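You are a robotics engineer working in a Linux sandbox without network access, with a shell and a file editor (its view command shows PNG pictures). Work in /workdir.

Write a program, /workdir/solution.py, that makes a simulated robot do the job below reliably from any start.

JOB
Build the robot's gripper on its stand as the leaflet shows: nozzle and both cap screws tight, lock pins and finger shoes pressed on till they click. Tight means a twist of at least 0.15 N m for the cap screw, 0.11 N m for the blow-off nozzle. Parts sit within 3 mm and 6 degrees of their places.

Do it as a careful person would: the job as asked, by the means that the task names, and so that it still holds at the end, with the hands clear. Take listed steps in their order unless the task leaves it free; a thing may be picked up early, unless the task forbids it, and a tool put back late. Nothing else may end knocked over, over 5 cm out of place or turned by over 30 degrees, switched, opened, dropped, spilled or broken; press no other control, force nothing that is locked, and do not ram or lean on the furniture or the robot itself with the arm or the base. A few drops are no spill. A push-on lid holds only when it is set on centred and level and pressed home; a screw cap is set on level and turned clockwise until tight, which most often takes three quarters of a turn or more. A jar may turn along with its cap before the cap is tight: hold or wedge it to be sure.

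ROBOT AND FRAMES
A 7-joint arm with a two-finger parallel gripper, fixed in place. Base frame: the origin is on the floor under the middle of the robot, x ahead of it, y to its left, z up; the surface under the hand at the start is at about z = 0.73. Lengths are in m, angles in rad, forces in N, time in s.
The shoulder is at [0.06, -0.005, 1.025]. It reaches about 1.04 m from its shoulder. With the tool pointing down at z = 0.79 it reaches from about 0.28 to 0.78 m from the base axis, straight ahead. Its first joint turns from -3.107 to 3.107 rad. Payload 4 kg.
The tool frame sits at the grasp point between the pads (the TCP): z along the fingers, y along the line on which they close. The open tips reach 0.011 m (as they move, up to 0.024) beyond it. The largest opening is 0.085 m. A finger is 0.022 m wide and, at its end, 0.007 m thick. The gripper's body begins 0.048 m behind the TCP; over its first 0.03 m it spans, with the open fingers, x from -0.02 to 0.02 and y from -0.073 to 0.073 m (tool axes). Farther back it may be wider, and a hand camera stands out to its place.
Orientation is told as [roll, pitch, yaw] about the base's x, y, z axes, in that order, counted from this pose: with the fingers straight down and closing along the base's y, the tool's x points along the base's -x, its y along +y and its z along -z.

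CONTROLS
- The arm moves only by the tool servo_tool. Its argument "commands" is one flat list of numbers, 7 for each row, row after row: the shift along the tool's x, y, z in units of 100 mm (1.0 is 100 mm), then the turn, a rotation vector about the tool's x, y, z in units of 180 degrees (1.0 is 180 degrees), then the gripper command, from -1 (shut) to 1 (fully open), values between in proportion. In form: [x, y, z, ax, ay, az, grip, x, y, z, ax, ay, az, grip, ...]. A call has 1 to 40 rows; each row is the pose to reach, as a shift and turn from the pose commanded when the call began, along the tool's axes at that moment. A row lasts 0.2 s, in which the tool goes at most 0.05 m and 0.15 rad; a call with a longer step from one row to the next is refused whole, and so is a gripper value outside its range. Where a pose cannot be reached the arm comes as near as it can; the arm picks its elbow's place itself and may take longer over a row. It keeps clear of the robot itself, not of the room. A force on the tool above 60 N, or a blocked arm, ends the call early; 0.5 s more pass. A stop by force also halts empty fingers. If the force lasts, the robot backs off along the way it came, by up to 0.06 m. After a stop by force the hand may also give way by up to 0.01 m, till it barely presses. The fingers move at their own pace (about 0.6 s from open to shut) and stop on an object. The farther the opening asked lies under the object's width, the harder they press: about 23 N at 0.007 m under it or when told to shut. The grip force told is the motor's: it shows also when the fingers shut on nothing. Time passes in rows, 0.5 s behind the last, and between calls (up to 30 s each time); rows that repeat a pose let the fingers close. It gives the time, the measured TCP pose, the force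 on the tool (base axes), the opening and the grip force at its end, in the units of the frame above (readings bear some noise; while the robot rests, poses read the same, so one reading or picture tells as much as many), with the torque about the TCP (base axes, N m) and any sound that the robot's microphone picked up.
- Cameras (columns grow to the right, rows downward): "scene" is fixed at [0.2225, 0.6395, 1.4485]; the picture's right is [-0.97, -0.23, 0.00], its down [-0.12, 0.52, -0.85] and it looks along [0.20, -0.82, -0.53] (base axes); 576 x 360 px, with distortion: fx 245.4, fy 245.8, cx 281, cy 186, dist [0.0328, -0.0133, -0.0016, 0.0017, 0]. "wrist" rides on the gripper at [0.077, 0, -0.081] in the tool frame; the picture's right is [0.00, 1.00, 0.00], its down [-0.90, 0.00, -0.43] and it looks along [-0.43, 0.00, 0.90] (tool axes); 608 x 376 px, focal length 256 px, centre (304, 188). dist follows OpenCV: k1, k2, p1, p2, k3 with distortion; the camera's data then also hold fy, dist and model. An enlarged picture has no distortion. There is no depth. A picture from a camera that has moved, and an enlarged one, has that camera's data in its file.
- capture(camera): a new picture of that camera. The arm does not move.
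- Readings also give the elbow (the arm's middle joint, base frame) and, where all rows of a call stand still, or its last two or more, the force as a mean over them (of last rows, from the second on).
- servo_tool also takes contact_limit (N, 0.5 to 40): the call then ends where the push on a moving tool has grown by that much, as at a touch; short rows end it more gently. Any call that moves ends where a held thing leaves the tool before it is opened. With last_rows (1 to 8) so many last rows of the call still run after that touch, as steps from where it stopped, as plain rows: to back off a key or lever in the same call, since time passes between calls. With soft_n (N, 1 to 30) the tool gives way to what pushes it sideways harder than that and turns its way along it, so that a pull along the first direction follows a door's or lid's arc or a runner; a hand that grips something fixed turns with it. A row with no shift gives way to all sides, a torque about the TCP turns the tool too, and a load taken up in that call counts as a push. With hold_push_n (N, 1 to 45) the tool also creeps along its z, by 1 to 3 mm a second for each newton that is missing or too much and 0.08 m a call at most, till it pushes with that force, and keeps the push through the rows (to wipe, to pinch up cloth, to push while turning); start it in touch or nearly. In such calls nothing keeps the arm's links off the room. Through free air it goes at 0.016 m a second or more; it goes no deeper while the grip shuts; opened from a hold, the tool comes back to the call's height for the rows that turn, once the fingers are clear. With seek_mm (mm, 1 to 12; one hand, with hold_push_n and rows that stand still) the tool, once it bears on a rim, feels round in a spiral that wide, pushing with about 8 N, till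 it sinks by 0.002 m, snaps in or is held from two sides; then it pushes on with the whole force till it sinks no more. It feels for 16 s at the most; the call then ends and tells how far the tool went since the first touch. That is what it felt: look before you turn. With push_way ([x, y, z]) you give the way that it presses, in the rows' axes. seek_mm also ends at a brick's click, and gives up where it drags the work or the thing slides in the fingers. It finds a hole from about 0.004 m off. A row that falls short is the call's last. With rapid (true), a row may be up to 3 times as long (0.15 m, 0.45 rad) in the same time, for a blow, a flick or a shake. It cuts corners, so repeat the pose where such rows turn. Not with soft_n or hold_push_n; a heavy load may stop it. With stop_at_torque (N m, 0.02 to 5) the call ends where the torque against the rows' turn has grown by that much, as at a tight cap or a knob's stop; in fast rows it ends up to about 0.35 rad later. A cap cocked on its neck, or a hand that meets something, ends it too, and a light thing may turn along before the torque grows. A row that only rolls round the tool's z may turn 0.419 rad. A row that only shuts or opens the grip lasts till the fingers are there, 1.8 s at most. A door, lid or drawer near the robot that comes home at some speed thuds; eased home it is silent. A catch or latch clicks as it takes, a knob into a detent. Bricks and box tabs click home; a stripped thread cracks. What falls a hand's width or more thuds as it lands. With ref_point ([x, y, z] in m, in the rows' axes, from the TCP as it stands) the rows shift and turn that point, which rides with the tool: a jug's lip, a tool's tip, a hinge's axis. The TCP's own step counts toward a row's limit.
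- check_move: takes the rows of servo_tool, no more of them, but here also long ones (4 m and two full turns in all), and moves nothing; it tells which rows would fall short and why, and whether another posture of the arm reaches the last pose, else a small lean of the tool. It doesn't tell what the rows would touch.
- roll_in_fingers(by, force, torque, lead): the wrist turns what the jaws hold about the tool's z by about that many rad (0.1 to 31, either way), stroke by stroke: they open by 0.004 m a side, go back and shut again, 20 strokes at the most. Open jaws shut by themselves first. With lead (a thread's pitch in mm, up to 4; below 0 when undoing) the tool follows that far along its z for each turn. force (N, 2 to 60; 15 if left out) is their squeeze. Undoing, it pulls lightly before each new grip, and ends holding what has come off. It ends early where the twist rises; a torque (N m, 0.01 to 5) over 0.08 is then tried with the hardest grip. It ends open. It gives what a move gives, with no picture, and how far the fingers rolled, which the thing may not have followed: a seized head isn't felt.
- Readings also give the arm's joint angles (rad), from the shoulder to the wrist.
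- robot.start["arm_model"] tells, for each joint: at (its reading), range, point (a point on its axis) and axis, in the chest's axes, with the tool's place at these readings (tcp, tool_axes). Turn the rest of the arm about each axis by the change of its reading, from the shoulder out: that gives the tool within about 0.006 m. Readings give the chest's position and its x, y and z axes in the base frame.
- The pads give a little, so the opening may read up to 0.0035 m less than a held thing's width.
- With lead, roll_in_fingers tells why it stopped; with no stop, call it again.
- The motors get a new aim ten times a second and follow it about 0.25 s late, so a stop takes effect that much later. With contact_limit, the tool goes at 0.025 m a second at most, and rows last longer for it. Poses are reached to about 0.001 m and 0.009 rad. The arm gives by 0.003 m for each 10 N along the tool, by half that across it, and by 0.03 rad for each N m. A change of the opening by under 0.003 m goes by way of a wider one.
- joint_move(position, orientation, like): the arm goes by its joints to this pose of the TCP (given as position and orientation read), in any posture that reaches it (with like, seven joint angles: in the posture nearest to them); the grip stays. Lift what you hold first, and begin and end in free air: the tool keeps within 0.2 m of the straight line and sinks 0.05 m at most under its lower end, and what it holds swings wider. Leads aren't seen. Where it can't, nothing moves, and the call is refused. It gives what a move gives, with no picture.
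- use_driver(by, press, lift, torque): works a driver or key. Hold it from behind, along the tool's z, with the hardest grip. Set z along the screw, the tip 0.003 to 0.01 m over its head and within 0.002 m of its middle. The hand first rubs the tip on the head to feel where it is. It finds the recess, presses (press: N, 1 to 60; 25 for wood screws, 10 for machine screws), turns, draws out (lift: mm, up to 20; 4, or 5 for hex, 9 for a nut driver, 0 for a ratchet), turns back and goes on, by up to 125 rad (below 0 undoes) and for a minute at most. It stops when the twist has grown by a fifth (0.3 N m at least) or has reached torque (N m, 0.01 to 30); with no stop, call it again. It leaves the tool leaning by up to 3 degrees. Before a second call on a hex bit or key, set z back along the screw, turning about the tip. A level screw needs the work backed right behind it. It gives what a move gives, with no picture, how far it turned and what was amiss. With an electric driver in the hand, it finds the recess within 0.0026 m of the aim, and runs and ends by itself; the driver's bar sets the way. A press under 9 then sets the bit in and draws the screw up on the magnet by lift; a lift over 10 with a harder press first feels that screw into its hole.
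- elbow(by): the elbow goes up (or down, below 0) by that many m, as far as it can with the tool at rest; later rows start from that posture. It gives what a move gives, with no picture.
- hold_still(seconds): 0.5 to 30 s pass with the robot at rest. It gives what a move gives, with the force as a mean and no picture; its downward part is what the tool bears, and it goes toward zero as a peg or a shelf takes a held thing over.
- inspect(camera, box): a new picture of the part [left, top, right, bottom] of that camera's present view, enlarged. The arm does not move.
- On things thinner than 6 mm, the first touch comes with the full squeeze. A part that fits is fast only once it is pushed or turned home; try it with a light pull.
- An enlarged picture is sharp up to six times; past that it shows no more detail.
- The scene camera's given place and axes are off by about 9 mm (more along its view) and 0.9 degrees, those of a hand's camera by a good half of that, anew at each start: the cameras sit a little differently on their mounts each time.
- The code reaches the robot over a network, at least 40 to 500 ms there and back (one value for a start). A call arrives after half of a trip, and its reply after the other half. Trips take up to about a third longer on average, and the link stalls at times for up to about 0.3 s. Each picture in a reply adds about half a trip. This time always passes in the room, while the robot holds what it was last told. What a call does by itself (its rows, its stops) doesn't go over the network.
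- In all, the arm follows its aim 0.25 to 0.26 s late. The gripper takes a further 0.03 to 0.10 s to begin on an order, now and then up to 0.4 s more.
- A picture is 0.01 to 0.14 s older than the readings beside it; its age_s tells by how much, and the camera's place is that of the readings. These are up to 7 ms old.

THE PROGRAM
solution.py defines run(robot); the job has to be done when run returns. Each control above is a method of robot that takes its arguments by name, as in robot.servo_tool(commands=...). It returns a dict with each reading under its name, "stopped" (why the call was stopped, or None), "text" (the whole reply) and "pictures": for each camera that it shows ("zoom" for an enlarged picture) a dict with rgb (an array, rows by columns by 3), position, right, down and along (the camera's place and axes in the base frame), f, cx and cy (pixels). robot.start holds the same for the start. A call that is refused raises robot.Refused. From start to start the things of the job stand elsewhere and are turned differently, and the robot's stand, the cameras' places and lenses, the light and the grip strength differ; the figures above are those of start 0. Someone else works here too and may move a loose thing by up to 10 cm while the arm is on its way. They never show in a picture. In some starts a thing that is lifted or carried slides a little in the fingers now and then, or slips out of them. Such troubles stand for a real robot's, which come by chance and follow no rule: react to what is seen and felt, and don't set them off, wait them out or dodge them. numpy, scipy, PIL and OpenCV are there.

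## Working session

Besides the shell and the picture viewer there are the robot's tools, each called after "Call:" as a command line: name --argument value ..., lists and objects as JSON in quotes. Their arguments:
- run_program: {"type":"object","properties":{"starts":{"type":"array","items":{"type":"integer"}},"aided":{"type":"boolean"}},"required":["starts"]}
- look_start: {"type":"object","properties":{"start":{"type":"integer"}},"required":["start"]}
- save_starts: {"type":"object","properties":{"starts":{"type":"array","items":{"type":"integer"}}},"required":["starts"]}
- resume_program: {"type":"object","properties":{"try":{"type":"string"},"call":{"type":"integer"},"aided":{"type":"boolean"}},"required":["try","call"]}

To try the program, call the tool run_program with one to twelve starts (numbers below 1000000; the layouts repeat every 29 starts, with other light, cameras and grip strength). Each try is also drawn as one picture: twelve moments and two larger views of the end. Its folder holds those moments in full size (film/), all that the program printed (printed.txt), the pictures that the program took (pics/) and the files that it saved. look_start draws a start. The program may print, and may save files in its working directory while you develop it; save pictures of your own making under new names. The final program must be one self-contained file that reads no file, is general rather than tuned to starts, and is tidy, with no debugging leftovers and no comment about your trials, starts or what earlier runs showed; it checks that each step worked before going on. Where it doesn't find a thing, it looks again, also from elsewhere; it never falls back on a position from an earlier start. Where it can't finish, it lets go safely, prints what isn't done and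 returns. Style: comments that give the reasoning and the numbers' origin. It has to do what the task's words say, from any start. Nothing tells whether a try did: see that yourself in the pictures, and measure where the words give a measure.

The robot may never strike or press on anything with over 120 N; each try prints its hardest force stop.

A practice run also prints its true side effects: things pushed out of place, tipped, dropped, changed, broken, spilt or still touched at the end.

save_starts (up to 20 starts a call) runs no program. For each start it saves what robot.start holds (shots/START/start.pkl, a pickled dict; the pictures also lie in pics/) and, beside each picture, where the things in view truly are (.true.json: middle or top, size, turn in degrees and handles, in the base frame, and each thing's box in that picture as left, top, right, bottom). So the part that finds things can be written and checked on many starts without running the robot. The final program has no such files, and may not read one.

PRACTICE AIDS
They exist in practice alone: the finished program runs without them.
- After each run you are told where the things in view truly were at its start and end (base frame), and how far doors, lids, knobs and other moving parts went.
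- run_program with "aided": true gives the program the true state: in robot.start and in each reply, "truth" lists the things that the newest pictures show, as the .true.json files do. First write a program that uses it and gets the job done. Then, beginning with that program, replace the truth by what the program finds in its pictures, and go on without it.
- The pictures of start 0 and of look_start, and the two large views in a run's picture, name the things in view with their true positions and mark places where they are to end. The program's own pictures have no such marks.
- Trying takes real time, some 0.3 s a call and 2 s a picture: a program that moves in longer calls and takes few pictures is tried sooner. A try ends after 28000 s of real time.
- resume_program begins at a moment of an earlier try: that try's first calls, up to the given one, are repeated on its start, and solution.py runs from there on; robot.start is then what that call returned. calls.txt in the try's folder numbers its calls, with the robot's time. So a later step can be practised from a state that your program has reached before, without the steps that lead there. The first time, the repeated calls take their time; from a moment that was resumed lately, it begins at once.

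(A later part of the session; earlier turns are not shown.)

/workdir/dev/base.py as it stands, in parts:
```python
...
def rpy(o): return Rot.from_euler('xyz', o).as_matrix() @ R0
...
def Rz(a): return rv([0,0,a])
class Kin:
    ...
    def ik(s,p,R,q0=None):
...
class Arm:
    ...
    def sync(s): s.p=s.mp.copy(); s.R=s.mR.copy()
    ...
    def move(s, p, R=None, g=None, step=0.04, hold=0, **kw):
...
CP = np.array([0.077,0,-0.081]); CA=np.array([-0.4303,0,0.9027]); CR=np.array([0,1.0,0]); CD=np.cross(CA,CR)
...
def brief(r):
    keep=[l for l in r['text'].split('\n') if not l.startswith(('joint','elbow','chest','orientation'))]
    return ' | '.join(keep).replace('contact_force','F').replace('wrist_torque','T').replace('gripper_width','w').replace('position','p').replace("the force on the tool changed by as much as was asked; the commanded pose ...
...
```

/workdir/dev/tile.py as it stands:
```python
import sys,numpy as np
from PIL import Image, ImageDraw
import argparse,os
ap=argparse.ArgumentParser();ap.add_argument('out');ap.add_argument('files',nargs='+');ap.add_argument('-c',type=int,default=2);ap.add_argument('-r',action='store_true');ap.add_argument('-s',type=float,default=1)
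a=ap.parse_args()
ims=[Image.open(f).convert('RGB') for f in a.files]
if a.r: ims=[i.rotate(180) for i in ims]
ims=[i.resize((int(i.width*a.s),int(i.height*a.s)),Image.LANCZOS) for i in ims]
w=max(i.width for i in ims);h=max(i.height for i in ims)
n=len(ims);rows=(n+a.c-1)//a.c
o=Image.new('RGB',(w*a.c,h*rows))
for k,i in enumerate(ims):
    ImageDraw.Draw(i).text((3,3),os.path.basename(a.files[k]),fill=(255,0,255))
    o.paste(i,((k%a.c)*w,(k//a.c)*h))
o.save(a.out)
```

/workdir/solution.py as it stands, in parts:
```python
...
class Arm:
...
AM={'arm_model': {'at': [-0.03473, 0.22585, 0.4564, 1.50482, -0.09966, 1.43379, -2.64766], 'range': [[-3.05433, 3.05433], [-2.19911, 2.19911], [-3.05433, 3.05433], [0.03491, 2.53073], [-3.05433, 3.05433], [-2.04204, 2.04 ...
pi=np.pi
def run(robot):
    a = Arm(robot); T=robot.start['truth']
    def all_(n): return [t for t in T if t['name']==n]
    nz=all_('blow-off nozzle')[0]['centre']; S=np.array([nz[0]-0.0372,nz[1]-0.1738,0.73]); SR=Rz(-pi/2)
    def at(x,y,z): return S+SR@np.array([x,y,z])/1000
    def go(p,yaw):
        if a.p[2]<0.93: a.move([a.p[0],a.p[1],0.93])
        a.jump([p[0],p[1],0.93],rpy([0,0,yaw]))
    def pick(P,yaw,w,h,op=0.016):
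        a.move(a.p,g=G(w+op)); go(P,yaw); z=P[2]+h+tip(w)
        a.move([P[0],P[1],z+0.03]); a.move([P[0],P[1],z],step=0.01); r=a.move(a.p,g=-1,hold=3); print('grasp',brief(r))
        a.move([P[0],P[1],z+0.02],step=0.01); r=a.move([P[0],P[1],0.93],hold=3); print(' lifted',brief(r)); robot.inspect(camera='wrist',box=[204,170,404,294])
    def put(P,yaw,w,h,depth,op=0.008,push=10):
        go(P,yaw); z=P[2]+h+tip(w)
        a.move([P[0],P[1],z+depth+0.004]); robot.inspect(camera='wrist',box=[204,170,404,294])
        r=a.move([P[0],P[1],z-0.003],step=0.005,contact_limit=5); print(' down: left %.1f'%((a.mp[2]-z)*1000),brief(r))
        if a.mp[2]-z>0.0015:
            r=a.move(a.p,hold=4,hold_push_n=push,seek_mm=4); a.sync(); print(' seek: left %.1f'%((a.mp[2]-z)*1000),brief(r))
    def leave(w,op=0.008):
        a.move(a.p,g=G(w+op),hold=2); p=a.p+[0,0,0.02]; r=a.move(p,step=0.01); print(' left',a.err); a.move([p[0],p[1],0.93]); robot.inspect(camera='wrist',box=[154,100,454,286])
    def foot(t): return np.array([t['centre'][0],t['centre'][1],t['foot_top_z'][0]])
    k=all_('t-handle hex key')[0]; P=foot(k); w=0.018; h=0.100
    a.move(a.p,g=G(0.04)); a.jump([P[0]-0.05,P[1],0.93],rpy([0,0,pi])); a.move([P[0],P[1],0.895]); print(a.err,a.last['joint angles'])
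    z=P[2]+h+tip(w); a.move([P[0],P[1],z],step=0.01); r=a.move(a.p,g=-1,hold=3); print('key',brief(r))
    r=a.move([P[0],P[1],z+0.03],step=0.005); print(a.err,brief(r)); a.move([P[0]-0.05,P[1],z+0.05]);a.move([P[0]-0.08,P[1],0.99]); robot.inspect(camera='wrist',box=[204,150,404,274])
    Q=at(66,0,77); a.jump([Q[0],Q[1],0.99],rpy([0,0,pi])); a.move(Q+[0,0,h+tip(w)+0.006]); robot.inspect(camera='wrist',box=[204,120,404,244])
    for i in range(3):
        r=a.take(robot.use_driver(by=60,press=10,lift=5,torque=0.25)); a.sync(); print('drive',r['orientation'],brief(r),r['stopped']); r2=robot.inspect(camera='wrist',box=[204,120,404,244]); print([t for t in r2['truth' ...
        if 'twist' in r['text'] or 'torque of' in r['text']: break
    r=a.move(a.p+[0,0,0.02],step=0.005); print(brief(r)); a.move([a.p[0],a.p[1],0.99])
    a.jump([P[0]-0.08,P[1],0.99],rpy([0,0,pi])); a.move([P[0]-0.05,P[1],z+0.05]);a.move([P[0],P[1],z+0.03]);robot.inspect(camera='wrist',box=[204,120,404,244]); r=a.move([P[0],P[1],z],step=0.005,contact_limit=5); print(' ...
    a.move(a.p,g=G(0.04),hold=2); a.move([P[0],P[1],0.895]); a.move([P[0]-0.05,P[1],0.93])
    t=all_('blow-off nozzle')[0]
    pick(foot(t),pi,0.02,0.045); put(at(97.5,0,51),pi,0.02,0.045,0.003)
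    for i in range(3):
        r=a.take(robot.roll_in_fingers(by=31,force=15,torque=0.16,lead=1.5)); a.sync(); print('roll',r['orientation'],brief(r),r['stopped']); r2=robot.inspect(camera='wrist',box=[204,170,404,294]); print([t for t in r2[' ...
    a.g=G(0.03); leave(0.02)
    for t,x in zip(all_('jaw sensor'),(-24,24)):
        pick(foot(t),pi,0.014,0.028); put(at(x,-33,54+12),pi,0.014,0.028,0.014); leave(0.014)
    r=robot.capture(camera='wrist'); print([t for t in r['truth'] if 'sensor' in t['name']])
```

Call:
resume_program --try "runs/011_start1" --call 115 --aided true

```text
start 1: the program ran to its end; ended at 483 s after 84 calls; force stops 0; side effects: none; picture: runs/012_start1/film.png
truly, at the start (base frame, m): adapter plate middle [0.587, -0.189, 0.737], turned -10.0 degrees; gripper body middle [0.602, -0.341, 0.756], turned 72.0 degrees; steel dowel middle [0.515, 0.04, 0.743], turned -145.0 degrees; jaw sensor middle [0.71, 0.198, 0.751], turned 93.0 degrees; gripper finger middle [0.728, -0.275, 0.758], turned 112.0 degrees; steel dowel middle [0.705, 0.159, 0.743], turned 94.0 degrees; jaw sensor middle [0.479, 0.168, 0.751], turned -80.0 degrees; gripper finger middle [0.775, -0.087, 0.758], turned 30.0 degrees; cap screw middle [0.611, -0.032, 0.753], turned 158.0 degrees; lock pin middle [0.78, 0.055, 0.747], turned -43.0 degrees; finger shoe middle [0.634, 0.265, 0.767], turned -95.0 degrees; cap screw middle [0.542, -0.076, 0.743], turned -40.0 degrees; lock pin middle [0.738, 0.288, 0.747], turned 2.0 degrees; finger shoe middle [0.567, 0.227, 0.767], turned 97.0 degrees; blow-off nozzle middle [0.653, 0.219, 0.788], turned -90.0 degrees; t-handle hex key middle [0.748, -0.185, 0.796], turned -90.0 degrees
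truly, at the end (base frame, m): adapter plate middle [0.615, 0.028, 0.777], turned -91.0 degrees; gripper body middle [0.604, 0.045, 0.81], turned -91.0 degrees; jaw sensor middle [0.583, 0.069, 0.815], turned 94.0 degrees; gripper finger middle [0.728, -0.275, 0.758], turned 112.0 degrees; jaw sensor middle [0.582, 0.021, 0.815], turned -80.0 degrees; gripper finger middle [0.775, -0.087, 0.758], turned 30.0 degrees; cap screw middle [0.607, -0.019, 0.745], turned -171.0 degrees; lock pin middle [0.78, 0.055, 0.747], turned -43.0 degrees; finger shoe middle [0.634, 0.265, 0.767], turned -95.0 degrees; cap screw middle [0.614, -0.021, 0.794], turned -128.0 degrees; lock pin middle [0.738, 0.288, 0.747], turned 2.0 degrees; finger shoe middle [0.567, 0.227, 0.767], turned 97.0 degrees; blow-off nozzle middle [0.613, -0.053, 0.815], turned -89.0 degrees; t-handle hex key middle [0.748, -0.186, 0.796], turned -88.0 degrees; leaflet middle [0.931, -0.045, 0.863], turned -89.0 degrees
| stopped: the twist at the wrist rose to the torque asked for the twist at the wrist rose to the torque asked for
[{'name': 'blow-off nozzle', 'centre': [0.613, -0.053, 0.815], 'size': [0.02, 0.02, 0.083], 'yaw': -83.0, 'tilt': 0, 'foot_top_z': [0.773, 0.856]}]
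roll [0.0, 0.002, 1.025] time: 421.1 | p: [0.6134, -0.0526, 0.8453] | F: [0.8, 0.3, -0.1] | mean force: [-0.05, -0.13, 0.06] | T: [0.01, -0.02, 0.02] | w: 0.0296 | grip_force: 0.0 | fingers rolled: 0.035 | strokes: 2 | stopped: the twist at the wrist rose to the torque asked for the twist at the wrist rose to the torque asked for
[{'name': 'blow-off nozzle', 'centre': [0.613, -0.053, 0.815], 'size': [0.02, 0.02, 0.083], 'yaw': -88.0, 'tilt': 0, 'foot_top_z': [0.773, 0.856]}]
 left (array([ 0.4, -0.2,  1.2]), array([0., 0., 0.]))
grasp time: 438.8 | p: [0.7096, 0.198, 0.7824] | F: [0.4, 0.3, 0.2] | mean force: [0.19, 0.1, -0.09] | T: [0.0, 0.02, -0.01] | w: 0.014 | grip_force: 28.8
 lifted time: 442.8 | p: [0.7092, 0.1964, 0.9309] | F: [-0.8, 0.2, -0.1] | mean force: [-0.2, -0.03, 0.34] | T: [-0.02, -0.02, 0.01] | w: 0.014 | grip_force: 28.2
 down: left 12.0 time: 450.3 | p: [0.5826, 0.0689, 0.8605] | F: [0.2, -0.7, -0.1] | T: [0.01, 0.0, 0.01] | w: 0.014 | grip_force: 29.1 | stopped in row 4: CL
 seek: left -2.1 time: 453.3 | p: [0.5825, 0.0692, 0.8464] | F: [-0.7, 0.7, 0.5] | mean force: [-1.72, -0.21, 4.17] | T: [-0.03, 0.01, 0.04] | w: 0.014 | grip_force: 29.4 | the tool went since the first touch: [0.0, 0.0001, -0.0133] | stopped in row 5: it sank and bears again, or is held from two sides; the commanded pose is now the measured one
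 left (array([0.6, 0.2, 1.3]), array([0., 0., 0.]))
grasp time: 466.6 | p: [0.4792, 0.1683, 0.7838] | F: [0.7, 0.2, 2.9] | mean force: [0.22, 0.13, 0.98] | T: [0.05, -0.02, 0.03] | w: 0.0134 | grip_force: 28.6
 lifted time: 470.4 | p: [0.4776, 0.1674, 0.93] | F: [-0.2, -0.1, -0.3] | mean force: [-0.27, -0.21, 0.49] | T: [0.02, -0.01, 0.02] | w: 0.0134 | grip_force: 28.6
 down: left -0.8 time: 477.5 | p: [0.583, 0.0215, 0.8477] | F: [-1.3, -0.4, 0.5] | T: [-0.03, 0.03, -0.02] | w: 0.0134 | grip_force: 28.8 | stopped in row 5: CL
 left (array([0.3, 0.3, 0.1]), array([-2. , -0. ,  1.6]))
[{'name': 'jaw sensor', 'centre': [0.583, 0.069, 0.815], 'size': [0.016, 0.018, 0.043], 'yaw': 94.0, 'tilt': 0, 'foot_top_z': [0.794, 0.837]}, {'name': 'jaw sensor', 'centre': [0.582, 0.021, 0.815], 'size': [0.016, 0.018, 0.043], 'yaw': -80.0, 'tilt': 0, 'foot_top_z': [0.794, 0.837]}]
```

```bash
cd /workdir; cut -c1-520 runs/012_start1/printed.txt | head -19; P=runs/012_start1/pics; F=($(ls $P/*zoom.png)); python3 dev/tile.py pics/a.png ${F[@]:0:9} -c 3 -s 0.66
```

```text
(array([0.2, 0.7, 1.1]), array([ 0. ,  0. , -0.4])) [-0.264, 1.297, 0.003, 0.059, -0.002, 1.785, 0.264]
key time: 248.8 | p: [0.7505, -0.1757, 0.8822] | F: [0.3, 0.3, -0.7] | mean force: [-2.05, 4.6, 25.69] | T: [-0.02, 0.02, -0.02] | w: 0.0001 | grip_force: 21.9 | stopped in row 1: the held thing left the tool; the commanded pose is now the measured one
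(array([ 0.3 , -0.4 ,  0.09]), array([-3., -1., -0.])) time: 250.4 | p: [0.7483, -0.1854, 0.8885] | F: [-0.3, -0.1, -1.0] | T: [0.01, 0.02, 0.04] | w: 0.0001 | grip_force: 22.7
drive [0.0, 0.004, -3.14] time: 258.5 | p: [0.6155, -0.0209, 0.9372] | F: [0.4, 0.3, 0.2] | T: [0.02, -0.02, 0.01] | w: 0.0001 | grip_force: 22.6 | turned: 0.0 | stopped: shut, and nothing is held shut, and nothing is held
[{'name': 'cap screw', 'centre': [0.607, -0.019, 0.745], 'size': [0.013, 0.013, 0.026], 'yaw': -171.0, 'tilt': 80, 'foot_top_z': [0.734, 0.757]}, {'name': 'cap screw', 'centre': [0.615, -0.021, 0.794], 'size': [0.013, 0.013, 0.026], 'yaw': -127.0, 'tilt': 0, 'foot_top_z': [0.781, 0.807]}, {'name': 't-handle hex key', 'centre': [0.748, -0.185, 0.796], 'size': [0.072, 0.018, 0.124], 'yaw': -88.0, 'tilt': 0, 'foot_top_z': [0.734, 0.858]}]
drive [0.0, 0.004, -3.14] time: 259.5 | p: [0.6155, -0.0209, 0.9372] | F: [0.0, -0.7, -0.4] | T: [0.01, 0.01, -0.02] | w: 0.0001 | grip_force: 22.9 | turned: 0.0 | stopped: shut, and nothing is held shut, and nothing is held
[{'name': 'cap screw', 'centre': [0.607, -0.019, 0.745], 'size': [0.013, 0.013, 0.026], 'yaw': -171.0, 'tilt': 80, 'foot_top_z': [0.734, 0.757]}, {'name': 'cap screw', 'centre': [0.615, -0.021, 0.794], 'size': [0.013, 0.013, 0.026], 'yaw': -127.0, 'tilt': 0, 'foot_top_z': [0.781, 0.807]}, {'name': 't-handle hex key', 'centre': [0.748, -0.185, 0.796], 'size': [0.072, 0.018, 0.124], 'yaw': -88.0, 'tilt': 0, 'foot_top_z': [0.734, 0.858]}]
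drive [0.0, 0.004, -3.14] time: 260.4 | p: [0.6155, -0.0209, 0.9372] | F: [-0.6, 0.4, 0.1] | T: [-0.02, 0.0, 0.01] | w: 0.0001 | grip_force: 23.0 | turned: 0.0 | stopped: shut, and nothing is held shut, and nothing is held
[{'name': 'cap screw', 'centre': [0.607, -0.019, 0.745], 'size': [0.013, 0.013, 0.026], 'yaw': -171.0, 'tilt': 80, 'foot_top_z': [0.734, 0.757]}, {'name': 'cap screw', 'centre': [0.615, -0.021, 0.794], 'size': [0.013, 0.013, 0.026], 'yaw': -127.0, 'tilt': 0, 'foot_top_z': [0.781, 0.807]}, {'name': 't-handle hex key', 'centre': [0.748, -0.185, 0.796], 'size': [0.072, 0.018, 0.124], 'yaw': -88.0, 'tilt': 0, 'foot_top_z': [0.734, 0.858]}]
time: 262.9 | p: [0.616, -0.0205, 0.9576] | F: [0.3, 0.1, 0.6] | T: [0.01, 0.0, -0.01] | w: 0.0001 | grip_force: 22.6
back time: 272.3 | p: [0.7481, -0.1854, 0.8817] | F: [-0.1, 0.4, 0.3] | T: [-0.01, -0.01, -0.02] | w: 0.0001 | grip_force: 22.0 | stopped in row 4: CL
grasp time: 286.9 | p: [0.6536, 0.2191, 0.8169] | F: [-0.6, -0.6, -0.1] | mean force: [-0.05, -0.07, 0.32] | T: [0.0, -0.02, 0.01] | w: 0.0192 | grip_force: 29.2
 lifted time: 290.5 | p: [0.6529, 0.2208, 0.9303] | F: [0.1, -0.2, -1.9] | mean force: [-0.01, -0.12, -0.29] | T: [-0.03, -0.01, -0.01] | w: 0.0192 | grip_force: 28.2
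 down: left -1.3 time: 297.1 | p: [0.6157, -0.0527, 0.849] | F: [-1.0, -1.2, 3.8] | T: [0.03, 0.08, 0.02] | w: 0.0192 | grip_force: 28.4
roll [0.0, -0.003, -0.342] time: 358.1 | p: [0.6151, -0.053, 0.8464] | F: [-0.2, -0.6, -0.2] | mean force: [-0.01, -0.19, 0.12] | T: [0.0, -0.06, 0.0] | w: 0.0296 | grip_force: 0.0 | fingers rolled: 16.057 | strokes: 6 None
[{'name': 'blow-off nozzle', 'centre': [0.615, -0.053, 0.817], 'size': [0.02, 0.02, 0.083], 'yaw': 70.0, 'tilt': 0, 'foot_top_z': [0.775, 0.858]}]
roll [0.0, 0.002, 1.119] time: 409.5 | p: [0.6136, -0.0528, 0.8452] | F: [-0.2, -1.0, -0.4] | mean force: [0.06, 0.06, -0.15] | T: [0.03, -0.04, 0.01] | w: 0.0296 | grip_force: 0.0 | fingers rolled: 8.762 | strokes: 5 | stopped: the twist at the wrist rose to the torque asked for the twist at the wrist rose to the torque asked for
[{'name': 'blow-off nozzle', 'centre': [0.613, -0.053, 0.815], 'size': [0.02, 0.02, 0.083], 'yaw': -83.0, 'tilt': 0, 'foot_top_z': [0.773, 0.856]}]
roll [0.0, 0.002, 1.025] time: 421.1 | p: [0.6134, -0.0526, 0.8453] | F: [0.8, 0.3, -0.1] | mean force: [-0.05, -0.13, 0.06] | T: [0.01, -0.02, 0.02] | w: 0.0296 | grip_force: 0.0 | fingers rolled: 0.035 | strokes: 2 | stopped: the twist at the wrist rose to the torque asked for the twist at the wrist rose to the torque asked for
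```

View /workdir/pics/a.png

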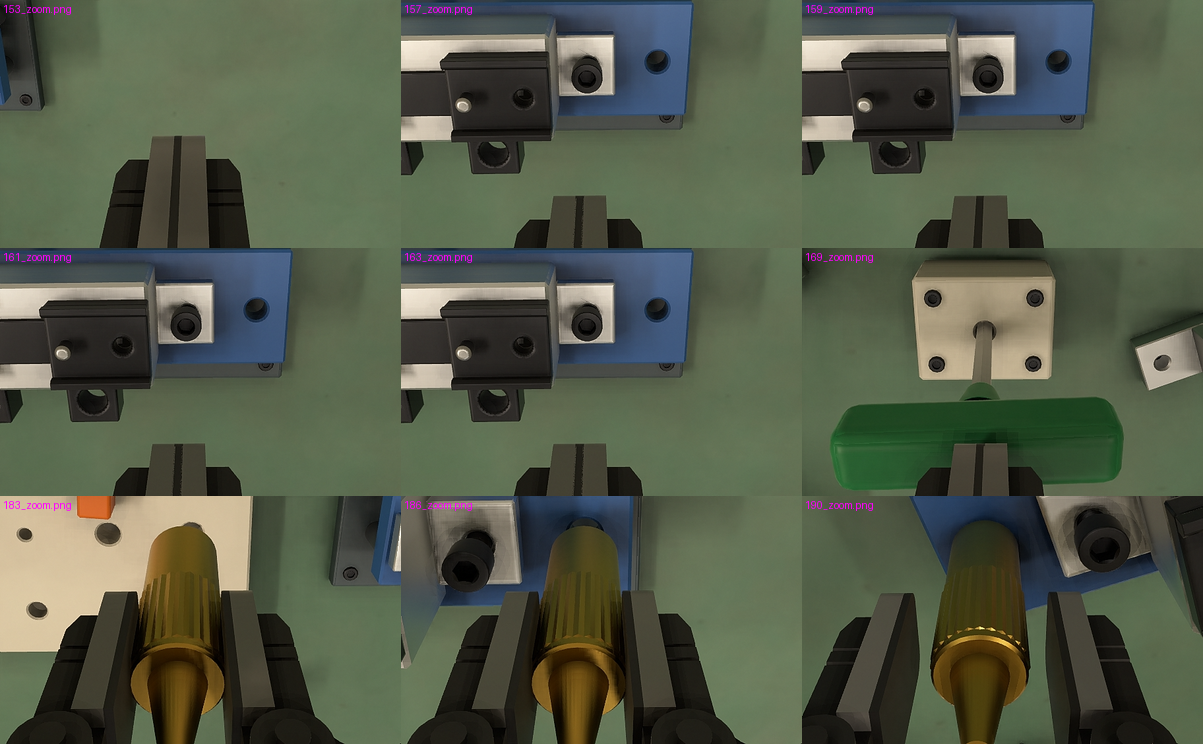

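```bash
cd /workdir; python3 - <<'E'
s=open('dev/base.py').read()
t=open('solution.py').read()
t=t[t.index('pi=np.pi'):t.index("    t=all_('blow-off nozzle')[0]\n")].replace('rpy([0,0,pi])','rpy([0,0,pi/2])').replace("nz=all_('blow-off nozzle')[0]['centre']","nz=[0.6522,0.2185]").replace("Q=at(66,0,77)","Q=np.array([0.614,-0.021,0.807])")
t+='''    for t,x in zip(all_('gripper finger'),(-33,33)):
        y=np.radians(t['yaw']); s=np.sign(x)
        pick(foot(t)+Rz(y)@[-0.013,0,0],y+pi,0.024,0.026); put(at(x-13*s,0,54+46),pi-s*pi/2+pi if False else (pi/2 if s>0 else 1.5*pi),0.024,0.026,0.008); leave(0.024,0.006)
    r=robot.capture(camera='wrist'); print([t for t in r['truth'] if 'gripper finger' in t['name']])
    for t,x in zip(all_('lock pin'),(-42,42)):
        P=foot(t)
        pick(P,pi,0.016,0.024); put(at(x,0,54+40),pi/2,0.016,0.024,0.018); 
        r=a.move(a.p,hold=10,hold_push_n=25); a.sync(); print('push',brief(r)); leave(0.016)
    r=robot.capture(camera='wrist'); print([t for t in r['truth'] if 'pin' in t['name']])
    for t,x in zip(all_('finger shoe'),(-20,20)):
        y=np.radians(t['yaw'])
        pick(foot(t),y%pi+pi/2,0.024,0.005); put(at(x,0,54+46+44),pi/2,0.024,0.005,0.012); 
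        r=a.move(a.p,hold=10,hold_push_n=25); a.sync(); print('push',brief(r)); leave(0.024)
    r=robot.capture(camera='wrist'); print([t for t in r['truth'] if 'shoe' in t['name']])
'''
open('solution.py','w').write(s+t)
E
```

```text
(no output)
```

Call:
resume_program --try "runs/012_start1" --call 199 --aided true

```text
start 1: the program crashed; ended at 695 s after 30 calls; force stops 0; side effects: none; picture: runs/013_start1/film.png
truly, at the start (base frame, m): adapter plate middle [0.587, -0.189, 0.737], turned -10.0 degrees; gripper body middle [0.602, -0.341, 0.756], turned 72.0 degrees; steel dowel middle [0.515, 0.04, 0.743], turned -145.0 degrees; jaw sensor middle [0.71, 0.198, 0.751], turned 93.0 degrees; gripper finger middle [0.728, -0.275, 0.758], turned 112.0 degrees; steel dowel middle [0.705, 0.159, 0.743], turned 94.0 degrees; jaw sensor middle [0.479, 0.168, 0.751], turned -80.0 degrees; gripper finger middle [0.775, -0.087, 0.758], turned 30.0 degrees; cap screw middle [0.611, -0.032, 0.753], turned 158.0 degrees; lock pin middle [0.78, 0.055, 0.747], turned -43.0 degrees; finger shoe middle [0.634, 0.265, 0.767], turned -95.0 degrees; cap screw middle [0.542, -0.076, 0.743], turned -40.0 degrees; lock pin middle [0.738, 0.288, 0.747], turned 2.0 degrees; finger shoe middle [0.567, 0.227, 0.767], turned 97.0 degrees; blow-off nozzle middle [0.653, 0.219, 0.788], turned -90.0 degrees; t-handle hex key middle [0.748, -0.185, 0.796], turned -90.0 degrees
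truly, at the end (base frame, m): adapter plate middle [0.614, 0.028, 0.777], turned -91.0 degrees; gripper body middle [0.604, 0.045, 0.81], turned -91.0 degrees; jaw sensor middle [0.583, 0.07, 0.816], turned 94.0 degrees; gripper finger middle [0.728, -0.275, 0.758], turned 112.0 degrees; jaw sensor middle [0.582, 0.022, 0.815], turned -80.0 degrees; gripper finger middle [0.775, -0.087, 0.758], turned 30.0 degrees; cap screw middle [0.607, -0.019, 0.745], turned -171.0 degrees; lock pin middle [0.78, 0.055, 0.747], turned -43.0 degrees; finger shoe middle [0.634, 0.265, 0.767], turned -95.0 degrees; cap screw middle [0.613, -0.021, 0.787], turned -149.0 degrees; lock pin middle [0.738, 0.288, 0.747], turned 2.0 degrees; finger shoe middle [0.567, 0.227, 0.767], turned 97.0 degrees; blow-off nozzle middle [0.612, -0.053, 0.815], turned -91.0 degrees; t-handle hex key middle [0.748, -0.185, 0.796], turned -90.0 degrees; leaflet middle [0.931, -0.045, 0.863], turned -89.0 degrees; calculator middle [0.895, -0.41, 0.74], turned -104.0 degrees
me': 'cap screw', 'centre': [0.607, -0.019, 0.745], 'size': [0.013, 0.013, 0.026], 'yaw': -171.0, 'tilt': 80, 'foot_top_z': [0.734, 0.757]}, {'name': 'cap screw', 'centre': [0.613, -0.021, 0.79], 'size': [0.013, 0.013, 0.026], 'yaw': -3.0, 'tilt': 0, 'foot_top_z': [0.777, 0.803]}, {'name': 't-handle hex key', 'centre': [0.612, -0.02, 0.869], 'size': [0.072, 0.018, 0.124], 'yaw': -170.0, 'tilt': 1, 'foot_top_z': [0.807, 0.931]}]
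drive [-0.002, -0.019, 0.541] time: 673.8 | p: [0.6124, -0.0214, 0.9184] | F: [-0.1, 0.0, 0.8] | T: [0.07, 0.03, 0.0] | w: 0.018 | grip_force: 28.9 | turned: 15.08 | stopped: the twist has grown the twist has grown
[{'name': 'cap screw', 'centre': [0.607, -0.019, 0.745], 'size': [0.013, 0.013, 0.026], 'yaw': -171.0, 'tilt': 80, 'foot_top_z': [0.734, 0.757]}, {'name': 'cap screw', 'centre': [0.613, -0.021, 0.787], 'size': [0.013, 0.013, 0.026], 'yaw': -149.0, 'tilt': 0, 'foot_top_z': [0.774, 0.8]}, {'name': 't-handle hex key', 'centre': [0.612, -0.022, 0.857], 'size': [0.072, 0.018, 0.124], 'yaw': -149.0, 'tilt': 1, 'foot_top_z': [0.795, 0.92]}]
time: 676.3 | p: [0.6125, -0.0214, 0.9388] | F: [-0.7, -0.4, -1.1] | T: [0.01, -0.04, -0.02] | w: 0.018 | grip_force: 28.6
back time: 688.6 | p: [0.748, -0.1846, 0.8582] | F: [-0.3, 3.1, 0.4] | T: [0.26, 0.02, 0.0] | w: 0.018 | grip_force: 29.1
Traceback (most recent call last):
  File "solution.py", line 111, in run
    pick(foot(t)+Rz(y)@[-0.013,0,0],y+pi,0.024,0.026); put(at(x-13*s,0,54+46),pi-s*pi/2+pi if False else (pi/2 if s>0 else 1.5*pi),0.024,0.026,0.008); leave(0.024,0.006)
    ~~~~^^^^^^^^^^^^^^^^^^^^^^^^^^^^^^^^^^^^^^^^^^^^^
  File "solution.py", line 86, in pick
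    a.move(a.p,g=G(w+op)); go(P,yaw); z=P[2]+h+tip(w)
                           ~~^^^^^^^
  File "solution.py", line 84, in go
    a.jump([p[0],p[1],0.93],rpy([0,0,yaw]))
    ~~~~~~^^^^^^^^^^^^^^^^^^^^^^^^^^^^^^^^^
  File "solution.py", line 55, in jump
    r=s.r.joint_move(position=[float(x) for x in p],orientation=[float(x) for x in to_rpy(R)],like=[float(x) for x in q])
Refused: it found no way there; nothing moved
```

```bash
cd /workdir; D=$(ls -d runs/* | tail -1); cut -c1-480 $D/printed.txt; P=$D/pics; F=($(ls $P/*zoom.png)); python3 dev/tile.py pics/a.png ${F[@]:0:24} -c 4 -s 0.5
```

```text
(array([ 0.5,  0.9, -0.3]), array([0. , 0. , 3.2])) [-0.262, 1.306, 0.047, 0.04, -0.047, 1.796, -1.304]
key time: 493.9 | p: [0.7482, -0.1834, 0.8582] | F: [-0.3, 0.0, 0.3] | mean force: [-0.15, 0.01, 0.07] | T: [0.0, -0.03, 0.0] | w: 0.018 | grip_force: 28.1
(array([-0.7 ,  0.4 , -1.01]), array([2. , 4. , 2.2])) time: 496.2 | p: [0.7473, -0.1846, 0.8874] | F: [-0.5, 0.8, -0.7] | T: [-0.01, -0.04, 0.02] | w: 0.018 | grip_force: 28.2
drive [-0.002, -0.014, 0.016] time: 560.5 | p: [0.6126, -0.02, 0.9312] | F: [0.9, -0.6, -0.5] | T: [0.02, 0.0, 0.01] | w: 0.018 | grip_force: 28.2 | turned: 6.336 None
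[{'name': 'cap screw', 'centre': [0.607, -0.019, 0.745], 'size': [0.013, 0.013, 0.026], 'yaw': -171.0, 'tilt': 80, 'foot_top_z': [0.734, 0.757]}, {'name': 'cap screw', 'centre': [0.613, -0.021, 0.793], 'size': [0.013, 0.013, 0.026], 'yaw': 116.0, 'tilt': 0, 'foot_top_z': [0.78, 0.806]}, {'name': 't-handle hex key', 'centre': [0.612, -0.02, 0.869], 'size': [0.072, 0.018, 0.124], 'yaw': -179.0, 'tilt': 1, 'foot_top_z': [0.806, 0.931]}]
drive [-0.002, -0.013, 0.169] time: 619.4 | p: [0.6127, -0.0202, 0.931] | F: [0.9, 0.0, -1.2] | T: [-0.02, 0.02, 0.01] | w: 0.018 | grip_force: 28.5 | turned: 13.544 None
[{'name': 'cap screw', 'centre': [0.607, -0.019, 0.745], 'size': [0.013, 0.013, 0.026], 'yaw': -171.0, 'tilt': 80, 'foot_top_z': [0.734, 0.757]}, {'name': 'cap screw', 'centre': [0.613, -0.021, 0.79], 'size': [0.013, 0.013, 0.026], 'yaw': -3.0, 'tilt': 0, 'foot_top_z': [0.777, 0.803]}, {'name': 't-handle hex key', 'centre': [0.612, -0.02, 0.869], 'size': [0.072, 0.018, 0.124], 'yaw': -170.0, 'tilt': 1, 'foot_top_z': [0.807, 0.931]}]
drive [-0.002, -0.019, 0.541] time: 673.8 | p: [0.6124, -0.0214, 0.9184] | F: [-0.1, 0.0, 0.8] | T: [0.07, 0.03, 0.0] | w: 0.018 | grip_force: 28.9 | turned: 15.08 | stopped: the twist has grown the twist has grown
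[{'name': 'cap screw', 'centre': [0.607, -0.019, 0.745], 'size': [0.013, 0.013, 0.026], 'yaw': -171.0, 'tilt': 80, 'foot_top_z': [0.734, 0.757]}, {'name': 'cap screw', 'centre': [0.613, -0.021, 0.787], 'size': [0.013, 0.013, 0.026], 'yaw': -149.0, 'tilt': 0, 'foot_top_z': [0.774, 0.8]}, {'name': 't-handle hex key', 'centre': [0.612, -0.022, 0.857], 'size': [0.072, 0.018, 0.124], 'yaw': -149.0, 'tilt': 1, 'foot_top_z': [0.795, 0.92]}]
time: 676.3 | p: [0.6125, -0.0214, 0.9388] | F: [-0.7, -0.4, -1.1] | T: [0.01, -0.04, -0.02] | w: 0.018 | grip_force: 28.6
back time: 688.6 | p: [0.748, -0.1846, 0.8582] | F: [-0.3, 3.1, 0.4] | T: [0.26, 0.02, 0.0] | w: 0.018 | grip_force: 29.1
Traceback (most recent call last):
  File "solution.py", line 111, in run
    pick(foot(t)+Rz(y)@[-0.013,0,0],y+pi,0.024,0.026); put(at(x-13*s,0,54+46),pi-s*pi/2+pi if False else (pi/2 if s>0 else 1.5*pi),0.024,0.026,0.008); leave(0.024,0.006)
    ~~~~^^^^^^^^^^^^^^^^^^^^^^^^^^^^^^^^^^^^^^^^^^^^^
  File "solution.py", line 86, in pick
    a.move(a.p,g=G(w+op)); go(P,yaw); z=P[2]+h+tip(w)
                           ~~^^^^^^^
  File "solution.py", line 84, in go
    a.jump([p[0],p[1],0.93],rpy([0,0,yaw]))
    ~~~~~~^^^^^^^^^^^^^^^^^^^^^^^^^^^^^^^^^
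  File "solution.py", line 55, in jump
    r=s.r.joint_move(position=[float(x) for x in p],orientation=[float(x) for x in to_rpy(R)],like=[float(x) for x in q])
Refused: it found no way there; nothing moved
```

```bash
cd /workdir
cat dev/base.py > solution.py; cat >> solution.py <<'E'
import time
pi=np.pi
def frame(along, up):
    """tool rotation with camera looking along, picture-up towards up"""
    along=along/np.linalg.norm(along); down=-(up-along*(up@along)); down/=np.linalg.norm(down)
    return np.array([np.cross(down,along),down,along]).T@np.array([CR,CD,CA])
def run(robot):
    t0=time.time()
    a = Arm(robot); T=robot.start['truth']; D={}; truth={}
    nz=[t for t in T if 'nozzle' in t['name']][0]; SR=Rz(np.radians(nz['yaw'])); S=np.array(nz['centre'][:2]+[0.73])+SR@[0.1738,-0.0372,0]
    def look(P,dist,size,name,up=None,lean=None,full=False):
        P=np.asarray(P,float); rad=np.r_[P[:2]-[0.06,0],0]; rad/=np.linalg.norm(rad); up=rad if up is None else up
        for tilt in np.arange(0,1.2,0.1):
            al=np.array([0,0,-1.])+np.tan(tilt)*rad+(0 if lean is None else lean); R=frame(al,up); p=P-R@CA*dist-R@CP
            q,e=a.k.ik(p,R)
            if e<0.001 and q[3]>0.35: break
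        r=a.move(p,R,step=0.048)
        if np.abs(a.err[0]).max()>4: print('short',name,a.err)
        w=size/dist*256.5/2; h=w*376/608
        r=robot.capture(camera='wrist') if full else robot.inspect(camera='wrist', box=[int(304-w),int(188-h),int(304+w),int(188+h)])
        pic=r['pictures']['wrist' if full else 'zoom']; D.setdefault(name,[]).append(dict(pic,tcp=a.mp,R=a.mR,truth=r['truth'],time=a.last['time']))
    a.move([0.5,0,1.1],rpy([0,0,0.6]),step=0.048); r=a.move(a.p,rpy([0,0,2.0])); print(r['time'],r['joint angles'])
    look([0.5,0,0.73],0.52,1,'over',full=True); print(a.last['time'],a.last['joint angles'])
    X,Y=SR[:,0],SR[:,1]; F=S+[0,0,0.04]
    look(S+X*0.015+[0,0,0.02],0.3,0.26,'cal',up=Y)
    look(F,0.2,0.14,'cal',up=Y+X*1.5,lean=0.45*X)
    look(F,0.2,0.14,'cal',up=Y-X*1.5,lean=-0.45*X)
    look(S+X*0.015+[0,0,0.02],0.3,0.26,'cal',up=Y,lean=0.5*Y)
    look(F,0.45,0.2,'cal',up=Y-X*1.5)
    look(S+X*0.015+[0,0,0.02],0.3,0.26,'cal',up=Y,lean=-0.3*Y)
    print('cal',a.last['time'],time.time()-t0)
    for j,y in enumerate((-0.24,-0.07,0.10,0.25)):
        for x in (-0.36,-0.16,0.04,0.24,0.44)[::1 if j%2==0 else -1]:
            look(S+X*x+Y*y,0.44,0.42,'survey',up=Y)
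    print('end',a.last['time'],time.time()-t0,a.last['joint angles'],time.time())
    D['S']=(S,SR)
    pickle.dump(D,open('D.pkl','wb'))
E
```

```text
(no output)
```

Call:
run_program --starts '[9,13,21,28]' --aided true

```text
start 9: the program ran to its end; ended at 55 s after 56 calls; force stops 0; side effects: none; picture: runs/014_start9/film.png
truly, at the start (base frame, m): adapter plate middle [0.448, -0.072, 0.737], turned 127.0 degrees; gripper body middle [0.756, -0.069, 0.756], turned 74.0 degrees; steel dowel middle [0.674, 0.269, 0.743], turned 84.0 degrees; jaw sensor middle [0.5, -0.109, 0.765], turned -66.0 degrees; gripper finger middle [0.386, -0.323, 0.758], turned 69.0 degrees; steel dowel middle [0.468, -0.094, 0.757], turned 82.0 degrees; jaw sensor middle [0.536, -0.065, 0.751], turned 6.0 degrees; gripper finger middle [0.626, -0.461, 0.758], turned 163.0 degrees; cap screw middle [0.644, 0.027, 0.743], turned 37.0 degrees; lock pin middle [0.71, 0.163, 0.738], turned -90.0 degrees; finger shoe middle [0.564, 0.073, 0.767], turned -60.0 degrees; cap screw middle [0.606, 0.003, 0.743], turned -120.0 degrees; lock pin middle [0.644, 0.255, 0.747], turned -87.0 degrees; finger shoe middle [0.619, 0.085, 0.767], turned 171.0 degrees; blow-off nozzle middle [0.653, 0.069, 0.788], turned -90.0 degrees
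truly, at the end (base frame, m): adapter plate middle [0.448, -0.072, 0.737], turned 127.0 degrees; gripper body middle [0.756, -0.069, 0.756], turned 74.0 degrees; steel dowel middle [0.674, 0.269, 0.743], turned 84.0 degrees; jaw sensor middle [0.5, -0.109, 0.765], turned -66.0 degrees; gripper finger middle [0.386, -0.323, 0.758], turned 69.0 degrees; steel dowel middle [0.468, -0.094, 0.757], turned 82.0 degrees; jaw sensor middle [0.536, -0.065, 0.751], turned 6.0 degrees; gripper finger middle [0.626, -0.461, 0.758], turned 163.0 degrees; cap screw middle [0.644, 0.027, 0.743], turned 37.0 degrees; lock pin middle [0.71, 0.163, 0.738], turned -90.0 degrees; finger shoe middle [0.564, 0.073, 0.767], turned -60.0 degrees; cap screw middle [0.606, 0.003, 0.743], turned -120.0 degrees; lock pin middle [0.644, 0.255, 0.747], turned -87.0 degrees; finger shoe middle [0.619, 0.085, 0.767], turned 171.0 degrees; blow-off nozzle middle [0.653, 0.069, 0.788], turned -90.0 degrees; tablet computer middle [0.9, 0.345, 0.734], turned -84.0 degrees
5.5 [-0.641, 0.993, -1.979, 1.304, 1.052, 2.049, 3.061]
short over (array([ 31.95,   2.3 , -42.76]), array([  518.8,   221.4, -2246.5]))
6.4 [-0.641, 0.991, -1.981, 1.311, 1.056, 2.047, 3.067]
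short cal (array([-84.05, 121.9 , 155.64]), array([  517.8,   223.6, -2247. ]))
short cal (array([-99.15,  43.82, 253.08]), array([  840.4,  -320.1, -1314.1]))
short cal (array([ 4.33, -3.85,  1.26]), array([ 9.3, 33.1, 20.3]))
short cal (array([-158.18,   26.73, -299.46]), array([  224.6, -1086.2,  -587.7]))
short cal (array([-199.78,   13.  , -131.54]), array([ -271.9, -1338.4,   346.2]))
cal 20.9 22.020349740982056
short survey (array([  97.25, -362.  , -249.76]), array([ -309.9, -1051.6,   294.1]))
short survey (array([  97.25, -162.  , -249.76]), array([ -309.9, -1051.6,   294.1]))
short survey (array([  97.35,   37.9 , -249.76]), array([ -309.9, -1051.6,   294.1]))
short survey (array([  97.15,  236.5 , -248.46]), array([ -302.9, -1047.9,   295.8]))
short survey (array([  97.05,  434.1 , -247.26]), array([ -303. , -1049.8,   292.2]))
short survey (array([ -72.55,  431.8 , -245.46]), array([ -296.8, -1044.7,   292. ]))
short survey (array([ -72.05,  231.1 , -244.56]), array([ -296.8, -1044.7,   292. ]))
short survey (array([ -72.05,   31.1 , -244.56]), array([ -296.8, -1044.7,   292. ]))
short survey (array([ -72.05, -168.8 , -244.56]), array([ -296.8, -1044.7,   292. ]))
short survey (array([ -72.05, -368.8 , -244.56]), array([ -296.8, -1044.7,   292. ]))
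short survey (array([-242.05, -368.8 , -244.56]), array([ -296.8, -1044.7,   292. ]))
short survey (array([-242.05, -168.8 , -244.56]), array([ -296.8, -1044.7,   292. ]))
short survey (array([-241.05,   29.7 , -244.56]), array([ -297.9, -1044.4,   290.2]))
short survey (array([-240.65,  229.1 , -243.26]), array([ -296.8, -1044.7,   292. ]))
short survey (array([-180.65,  367.81, -221.45]), array([-182.3, -839.2,  311.3]))
end 54.4 65.05777788162231 [0.597, 0.881, 0.705, 0.695, -0.461, 1.148, -0.185] 1797878379.1786416

start 13: the program ran to its end; ended at 50 s after 56 calls; force stops 0; side effects: none; picture: runs/014_start13/film.png
truly, at the start (base frame, m): adapter plate middle [0.124, -0.696, 0.737], turned 157.0 degrees; gripper body middle [0.363, -0.298, 0.756], turned -125.0 degrees; steel dowel middle [0.707, -0.338, 0.743], turned 111.0 degrees; jaw sensor middle [0.386, -0.475, 0.761], turned 28.0 degrees; gripper finger middle [0.321, -0.456, 0.758], turned -33.0 degrees; steel dowel middle [0.727, -0.123, 0.743], turned 127.0 degrees; jaw sensor middle [0.619, -0.105, 0.751], turned -20.0 degrees; gripper finger middle [0.283, -0.497, 0.758], turned 0.0 degrees; cap screw middle [0.645, -0.081, 0.743], turned 95.0 degrees; lock pin middle [0.503, -0.244, 0.756], turned -159.0 degrees; finger shoe middle [0.65, -0.198, 0.767], turned -167.0 degrees; cap screw middle [0.516, -0.466, 0.743], turned 65.0 degrees; lock pin middle [0.742, -0.282, 0.747], turned 154.0 degrees; finger shoe middle [0.579, -0.231, 0.767], turned -108.0 degrees; blow-off nozzle middle [0.617, -0.307, 0.788], turned -135.0 degrees; t-handle hex key middle [0.398, -0.66, 0.796], turned -135.0 degrees
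truly, at the end (base frame, m): adapter plate middle [0.124, -0.696, 0.737], turned 157.0 degrees; gripper body middle [0.363, -0.298, 0.756], turned -125.0 degrees; steel dowel middle [0.707, -0.338, 0.743], turned 111.0 degrees; jaw sensor middle [0.386, -0.475, 0.761], turned 28.0 degrees; gripper finger middle [0.321, -0.456, 0.758], turned -33.0 degrees; steel dowel middle [0.727, -0.123, 0.743], turned 127.0 degrees; jaw sensor middle [0.619, -0.105, 0.751], turned -20.0 degrees; gripper finger middle [0.283, -0.497, 0.758], turned 0.0 degrees; cap screw middle [0.645, -0.081, 0.743], turned 95.0 degrees; lock pin middle [0.503, -0.244, 0.756], turned -159.0 degrees; finger shoe middle [0.65, -0.198, 0.767], turned -167.0 degrees; cap screw middle [0.516, -0.466, 0.743], turned 65.0 degrees; lock pin middle [0.742, -0.282, 0.747], turned 154.0 degrees; finger shoe middle [0.579, -0.231, 0.767], turned -108.0 degrees; blow-off nozzle middle [0.617, -0.307, 0.788], turned -135.0 degrees; tablet computer middle [0.987, -0.286, 0.734], turned -129.0 degrees
5.3 [-0.483, 0.387, -0.737, 1.306, 0.255, 1.539, -1.365]
7.8 [-0.841, -0.119, -0.726, 1.714, -0.131, 1.072, 0.14]
short cal (array([ 25.28, -46.35,  18.13]), array([149.6, 215.2, 291.3]))
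short cal (array([ -86.02,   85.99, -301.56]), array([-179.5, -916. , -597.7]))
short cal (array([-123.89,  104.4 , -131.94]), array([-745.7, -949.1,  302.4]))
cal 24.5 23.693758726119995
short survey (array([-178.95, -370.88, -250.26]), array([-575.1, -711.3,  312.7]))
short survey (array([ -37.53, -229.46, -250.26]), array([-575.4, -711. ,  311.8]))
short survey (array([ 103.89,  -88.03, -250.26]), array([-575.4, -711. ,  311.8]))
short survey (array([ 245.31,   53.39, -250.26]), array([-575.4, -711. ,  311.8]))
short survey (array([ 385.94,  194.71, -249.26]), array([-575.1, -711.3,  312.7]))
short survey (array([ 251.93,  298.72, -238.76]), array([-544.9, -682.7,  306.4]))
short survey (array([ 109.81,  154.8 , -236.16]), array([-539. , -679.2,  296.5]))
short survey (array([ -31.61,   12.47, -235.96]), array([-539.3, -672.3,  299.5]))
short survey (array([-171.94, -129.55, -235.16]), array([-539.3, -671.2,  299.9]))
short survey (array([-312.36, -270.97, -234.66]), array([-531. , -671.8,  304.1]))
short survey (array([-430.47, -150.96, -233.86]), array([-531.2, -671.7,  304.3]))
short survey (array([-286.54,  -10.34, -233.06]), array([-524.1, -672.1,  300.7]))
short survey (array([-139.52,  125.08, -224.86]), array([-498. , -651.7,  298.9]))
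short survey (array([0.1 , 2.8 , 4.34]), array([-1.4,  1.1, -1.1]))
short survey (array([90.59, 67.13,  1.51]), array([56.7, 14.6, -4.1]))
short survey (array([  6.55, 110.36,  20.6 ]), array([243.9,  75.5, -23.3]))
short survey (array([-87.19,  16.89,   0.83]), array([22.4, 23.8, -8.2]))
short survey (array([-4.22,  2.19,  1.76]), array([-1.6, -3.1, -2.3]))
short survey (array([ 4.01, -3.65, -1.93]), array([ 0.4, -0.1, -3. ]))
end 50.3 63.48914384841919 [-0.546, 1.211, -1.717, 0.66, -1.232, -1.494, 2.234] 1797878377.8448944

start 21: the program ran to its end; ended at 62 s after 56 calls; force stops 0; side effects: none; picture: runs/014_start21/film.png
truly, at the start (base frame, m): adapter plate middle [0.39, -0.21, 0.737], turned -144.0 degrees; gripper body middle [0.637, -0.408, 0.756], turned -80.0 degrees; steel dowel middle [0.497, 0.114, 0.743], turned -51.0 degrees; jaw sensor middle [0.51, -0.014, 0.751], turned -2.0 degrees; gripper finger middle [0.786, -0.19, 0.758], turned 66.0 degrees; steel dowel middle [0.626, -0.056, 0.753], turned 91.0 degrees; jaw sensor middle [0.507, 0.084, 0.751], turned 80.0 degrees; gripper finger middle [0.903, -0.452, 0.758], turned -172.0 degrees; cap screw middle [0.711, -0.191, 0.743], turned 64.0 degrees; lock pin middle [0.691, 0.309, 0.747], turned -173.0 degrees; finger shoe middle [0.606, 0.207, 0.767], turned 99.0 degrees; cap screw middle [0.632, -0.183, 0.753], turned -122.0 degrees; lock pin middle [0.588, 0.025, 0.747], turned -13.0 degrees; finger shoe middle [0.604, 0.104, 0.767], turned 134.0 degrees; blow-off nozzle middle [0.653, 0.069, 0.788], turned -90.0 degrees; t-handle hex key middle [0.748, -0.335, 0.796], turned -90.0 degrees
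truly, at the end (base frame, m): adapter plate middle [0.39, -0.21, 0.737], turned -144.0 degrees; gripper body middle [0.637, -0.408, 0.756], turned -80.0 degrees; steel dowel middle [0.497, 0.114, 0.743], turned -51.0 degrees; jaw sensor middle [0.51, -0.014, 0.751], turned -2.0 degrees; gripper finger middle [0.786, -0.19, 0.758], turned 66.0 degrees; jaw sensor middle [0.507, 0.084, 0.751], turned 80.0 degrees; gripper finger middle [0.903, -0.452, 0.758], turned -172.0 degrees; cap screw middle [0.711, -0.191, 0.743], turned 64.0 degrees; lock pin middle [0.691, 0.309, 0.747], turned -173.0 degrees; finger shoe middle [0.606, 0.207, 0.767], turned 99.0 degrees; cap screw middle [0.632, -0.183, 0.753], turned -122.0 degrees; lock pin middle [0.588, 0.025, 0.747], turned -13.0 degrees; finger shoe middle [0.604, 0.104, 0.767], turned 134.0 degrees; blow-off nozzle middle [0.653, 0.069, 0.788], turned -90.0 degrees; tablet computer middle [0.9, 0.345, 0.734], turned -84.0 degrees
4.4 [0.653, 0.408, 1.028, 1.342, -0.346, 1.578, -0.803]
6.9 [1.025, -0.194, 0.836, 1.758, 0.246, 1.08, -0.232]
short cal (array([ 4.63, -2.05,  2.56]), array([ 4.3, 31.2, 22.6]))
short cal (array([-157.18,   27.73, -299.96]), array([  226.3, -1084.6,  -580.6]))
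short cal (array([-198.78,   13.4 , -130.94]), array([ -267.8, -1337.8,   352.5]))
cal 25.7 25.04329776763916
short survey (array([  98.45, -361.4 , -249.26]), array([ -306.9, -1051.1,   300.8]))
short survey (array([  98.45, -161.4 , -249.26]), array([ -306.9, -1051.1,   300.8]))
short survey (array([  98.45,   38.6 , -249.26]), array([ -306.9, -1051.1,   300.8]))
short survey (array([  98.15,  237.9 , -248.26]), array([ -308. , -1051.5,   299.1]))
short survey (array([  97.75,  434.9 , -247.36]), array([ -304.9, -1043. ,   300.7]))
short survey (array([ -70.25,  424.1 , -242.66]), array([ -294.5, -1024.8,   298.8]))
short survey (array([ -69.05,  221.2 , -241.46]), array([ -294.5, -1024.8,   298.8]))
short survey (array([ -68.85,   20.4 , -241.66]), array([ -283.7, -1019.1,   294.4]))
short survey (array([ -68.05, -179.5 , -241.36]), array([ -283.7, -1019.1,   294.4]))
short survey (array([ -67.25, -378.7 , -241.06]), array([ -283.9, -1019.9,   294.6]))
short survey (array([-236.25, -377.7 , -240.16]), array([ -282.2, -1020.5,   293.5]))
short survey (array([-235.55, -177.9 , -241.06]), array([ -283.7, -1019.1,   294.4]))
short survey (array([-232.65,   21.  , -240.16]), array([ -276.1, -1011.1,   304.2]))
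short survey (array([-225.85,  213.3 , -234.36]), array([-264. , -988.7,  291.4]))
end 61.4 66.86617064476013 [0.553, 0.86, 0.548, 0.688, -0.318, 1.133, -0.239] 1797878380.9886575

start 28: the program ran to its end; ended at 70 s after 56 calls; force stops 0; side effects: none; picture: runs/014_start28/film.png
truly, at the start (base frame, m): adapter plate middle [0.535, -0.312, 0.737], turned -98.0 degrees; gripper body middle [0.833, -0.067, 0.756], turned -88.0 degrees; steel dowel middle [0.646, 0.342, 0.743], turned -109.0 degrees; jaw sensor middle [0.562, -0.12, 0.751], turned -105.0 degrees; gripper finger middle [0.656, -0.231, 0.758], turned 17.0 degrees; jaw sensor middle [0.603, 0.061, 0.751], turned -103.0 degrees; gripper finger middle [0.737, -0.269, 0.758], turned 81.0 degrees; cap screw middle [0.683, -0.102, 0.753], turned 157.0 degrees; lock pin middle [0.785, 0.084, 0.756], turned 115.0 degrees; finger shoe middle [0.744, 0.228, 0.767], turned -121.0 degrees; cap screw middle [0.698, -0.185, 0.735], turned 46.0 degrees; lock pin middle [0.724, 0.286, 0.756], turned -80.0 degrees; finger shoe middle [0.679, 0.133, 0.767], turned -154.0 degrees; blow-off nozzle middle [0.753, 0.119, 0.788], turned -90.0 degrees; t-handle hex key middle [0.848, -0.285, 0.796], turned -90.0 degrees
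truly, at the end (base frame, m): adapter plate middle [0.535, -0.312, 0.737], turned -98.0 degrees; gripper body middle [0.833, -0.067, 0.756], turned -88.0 degrees; steel dowel middle [0.646, 0.342, 0.743], turned -109.0 degrees; jaw sensor middle [0.562, -0.12, 0.751], turned -105.0 degrees; gripper finger middle [0.656, -0.231, 0.758], turned 17.0 degrees; steel dowel middle [0.762, -0.055, 0.753], turned -117.0 degrees; jaw sensor middle [0.603, 0.061, 0.751], turned -103.0 degrees; gripper finger middle [0.737, -0.269, 0.758], turned 81.0 degrees; cap screw middle [0.683, -0.102, 0.753], turned 157.0 degrees; lock pin middle [0.785, 0.084, 0.756], turned 115.0 degrees; finger shoe middle [0.744, 0.228, 0.767], turned -121.0 degrees; lock pin middle [0.724, 0.286, 0.756], turned -80.0 degrees; finger shoe middle [0.679, 0.133, 0.767], turned -154.0 degrees; blow-off nozzle middle [0.753, 0.119, 0.788], turned -90.0 degrees; tablet computer middle [1.0, 0.395, 0.734], turned -84.0 degrees; leaflet middle [0.988, -0.053, 0.863], turned -89.0 degrees
6.2 [-0.007, 0.307, -0.007, 1.314, 0.003, 1.524, -1.145]
8.7 [-0.059, -0.098, -0.047, 1.735, -0.012, 1.059, 0.017]
cal 26.3 22.870969772338867
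end 69.9 68.66402292251587 [0.616, 0.88, 0.567, 0.848, -0.339, 0.777, -0.276] 1797878382.785009
```

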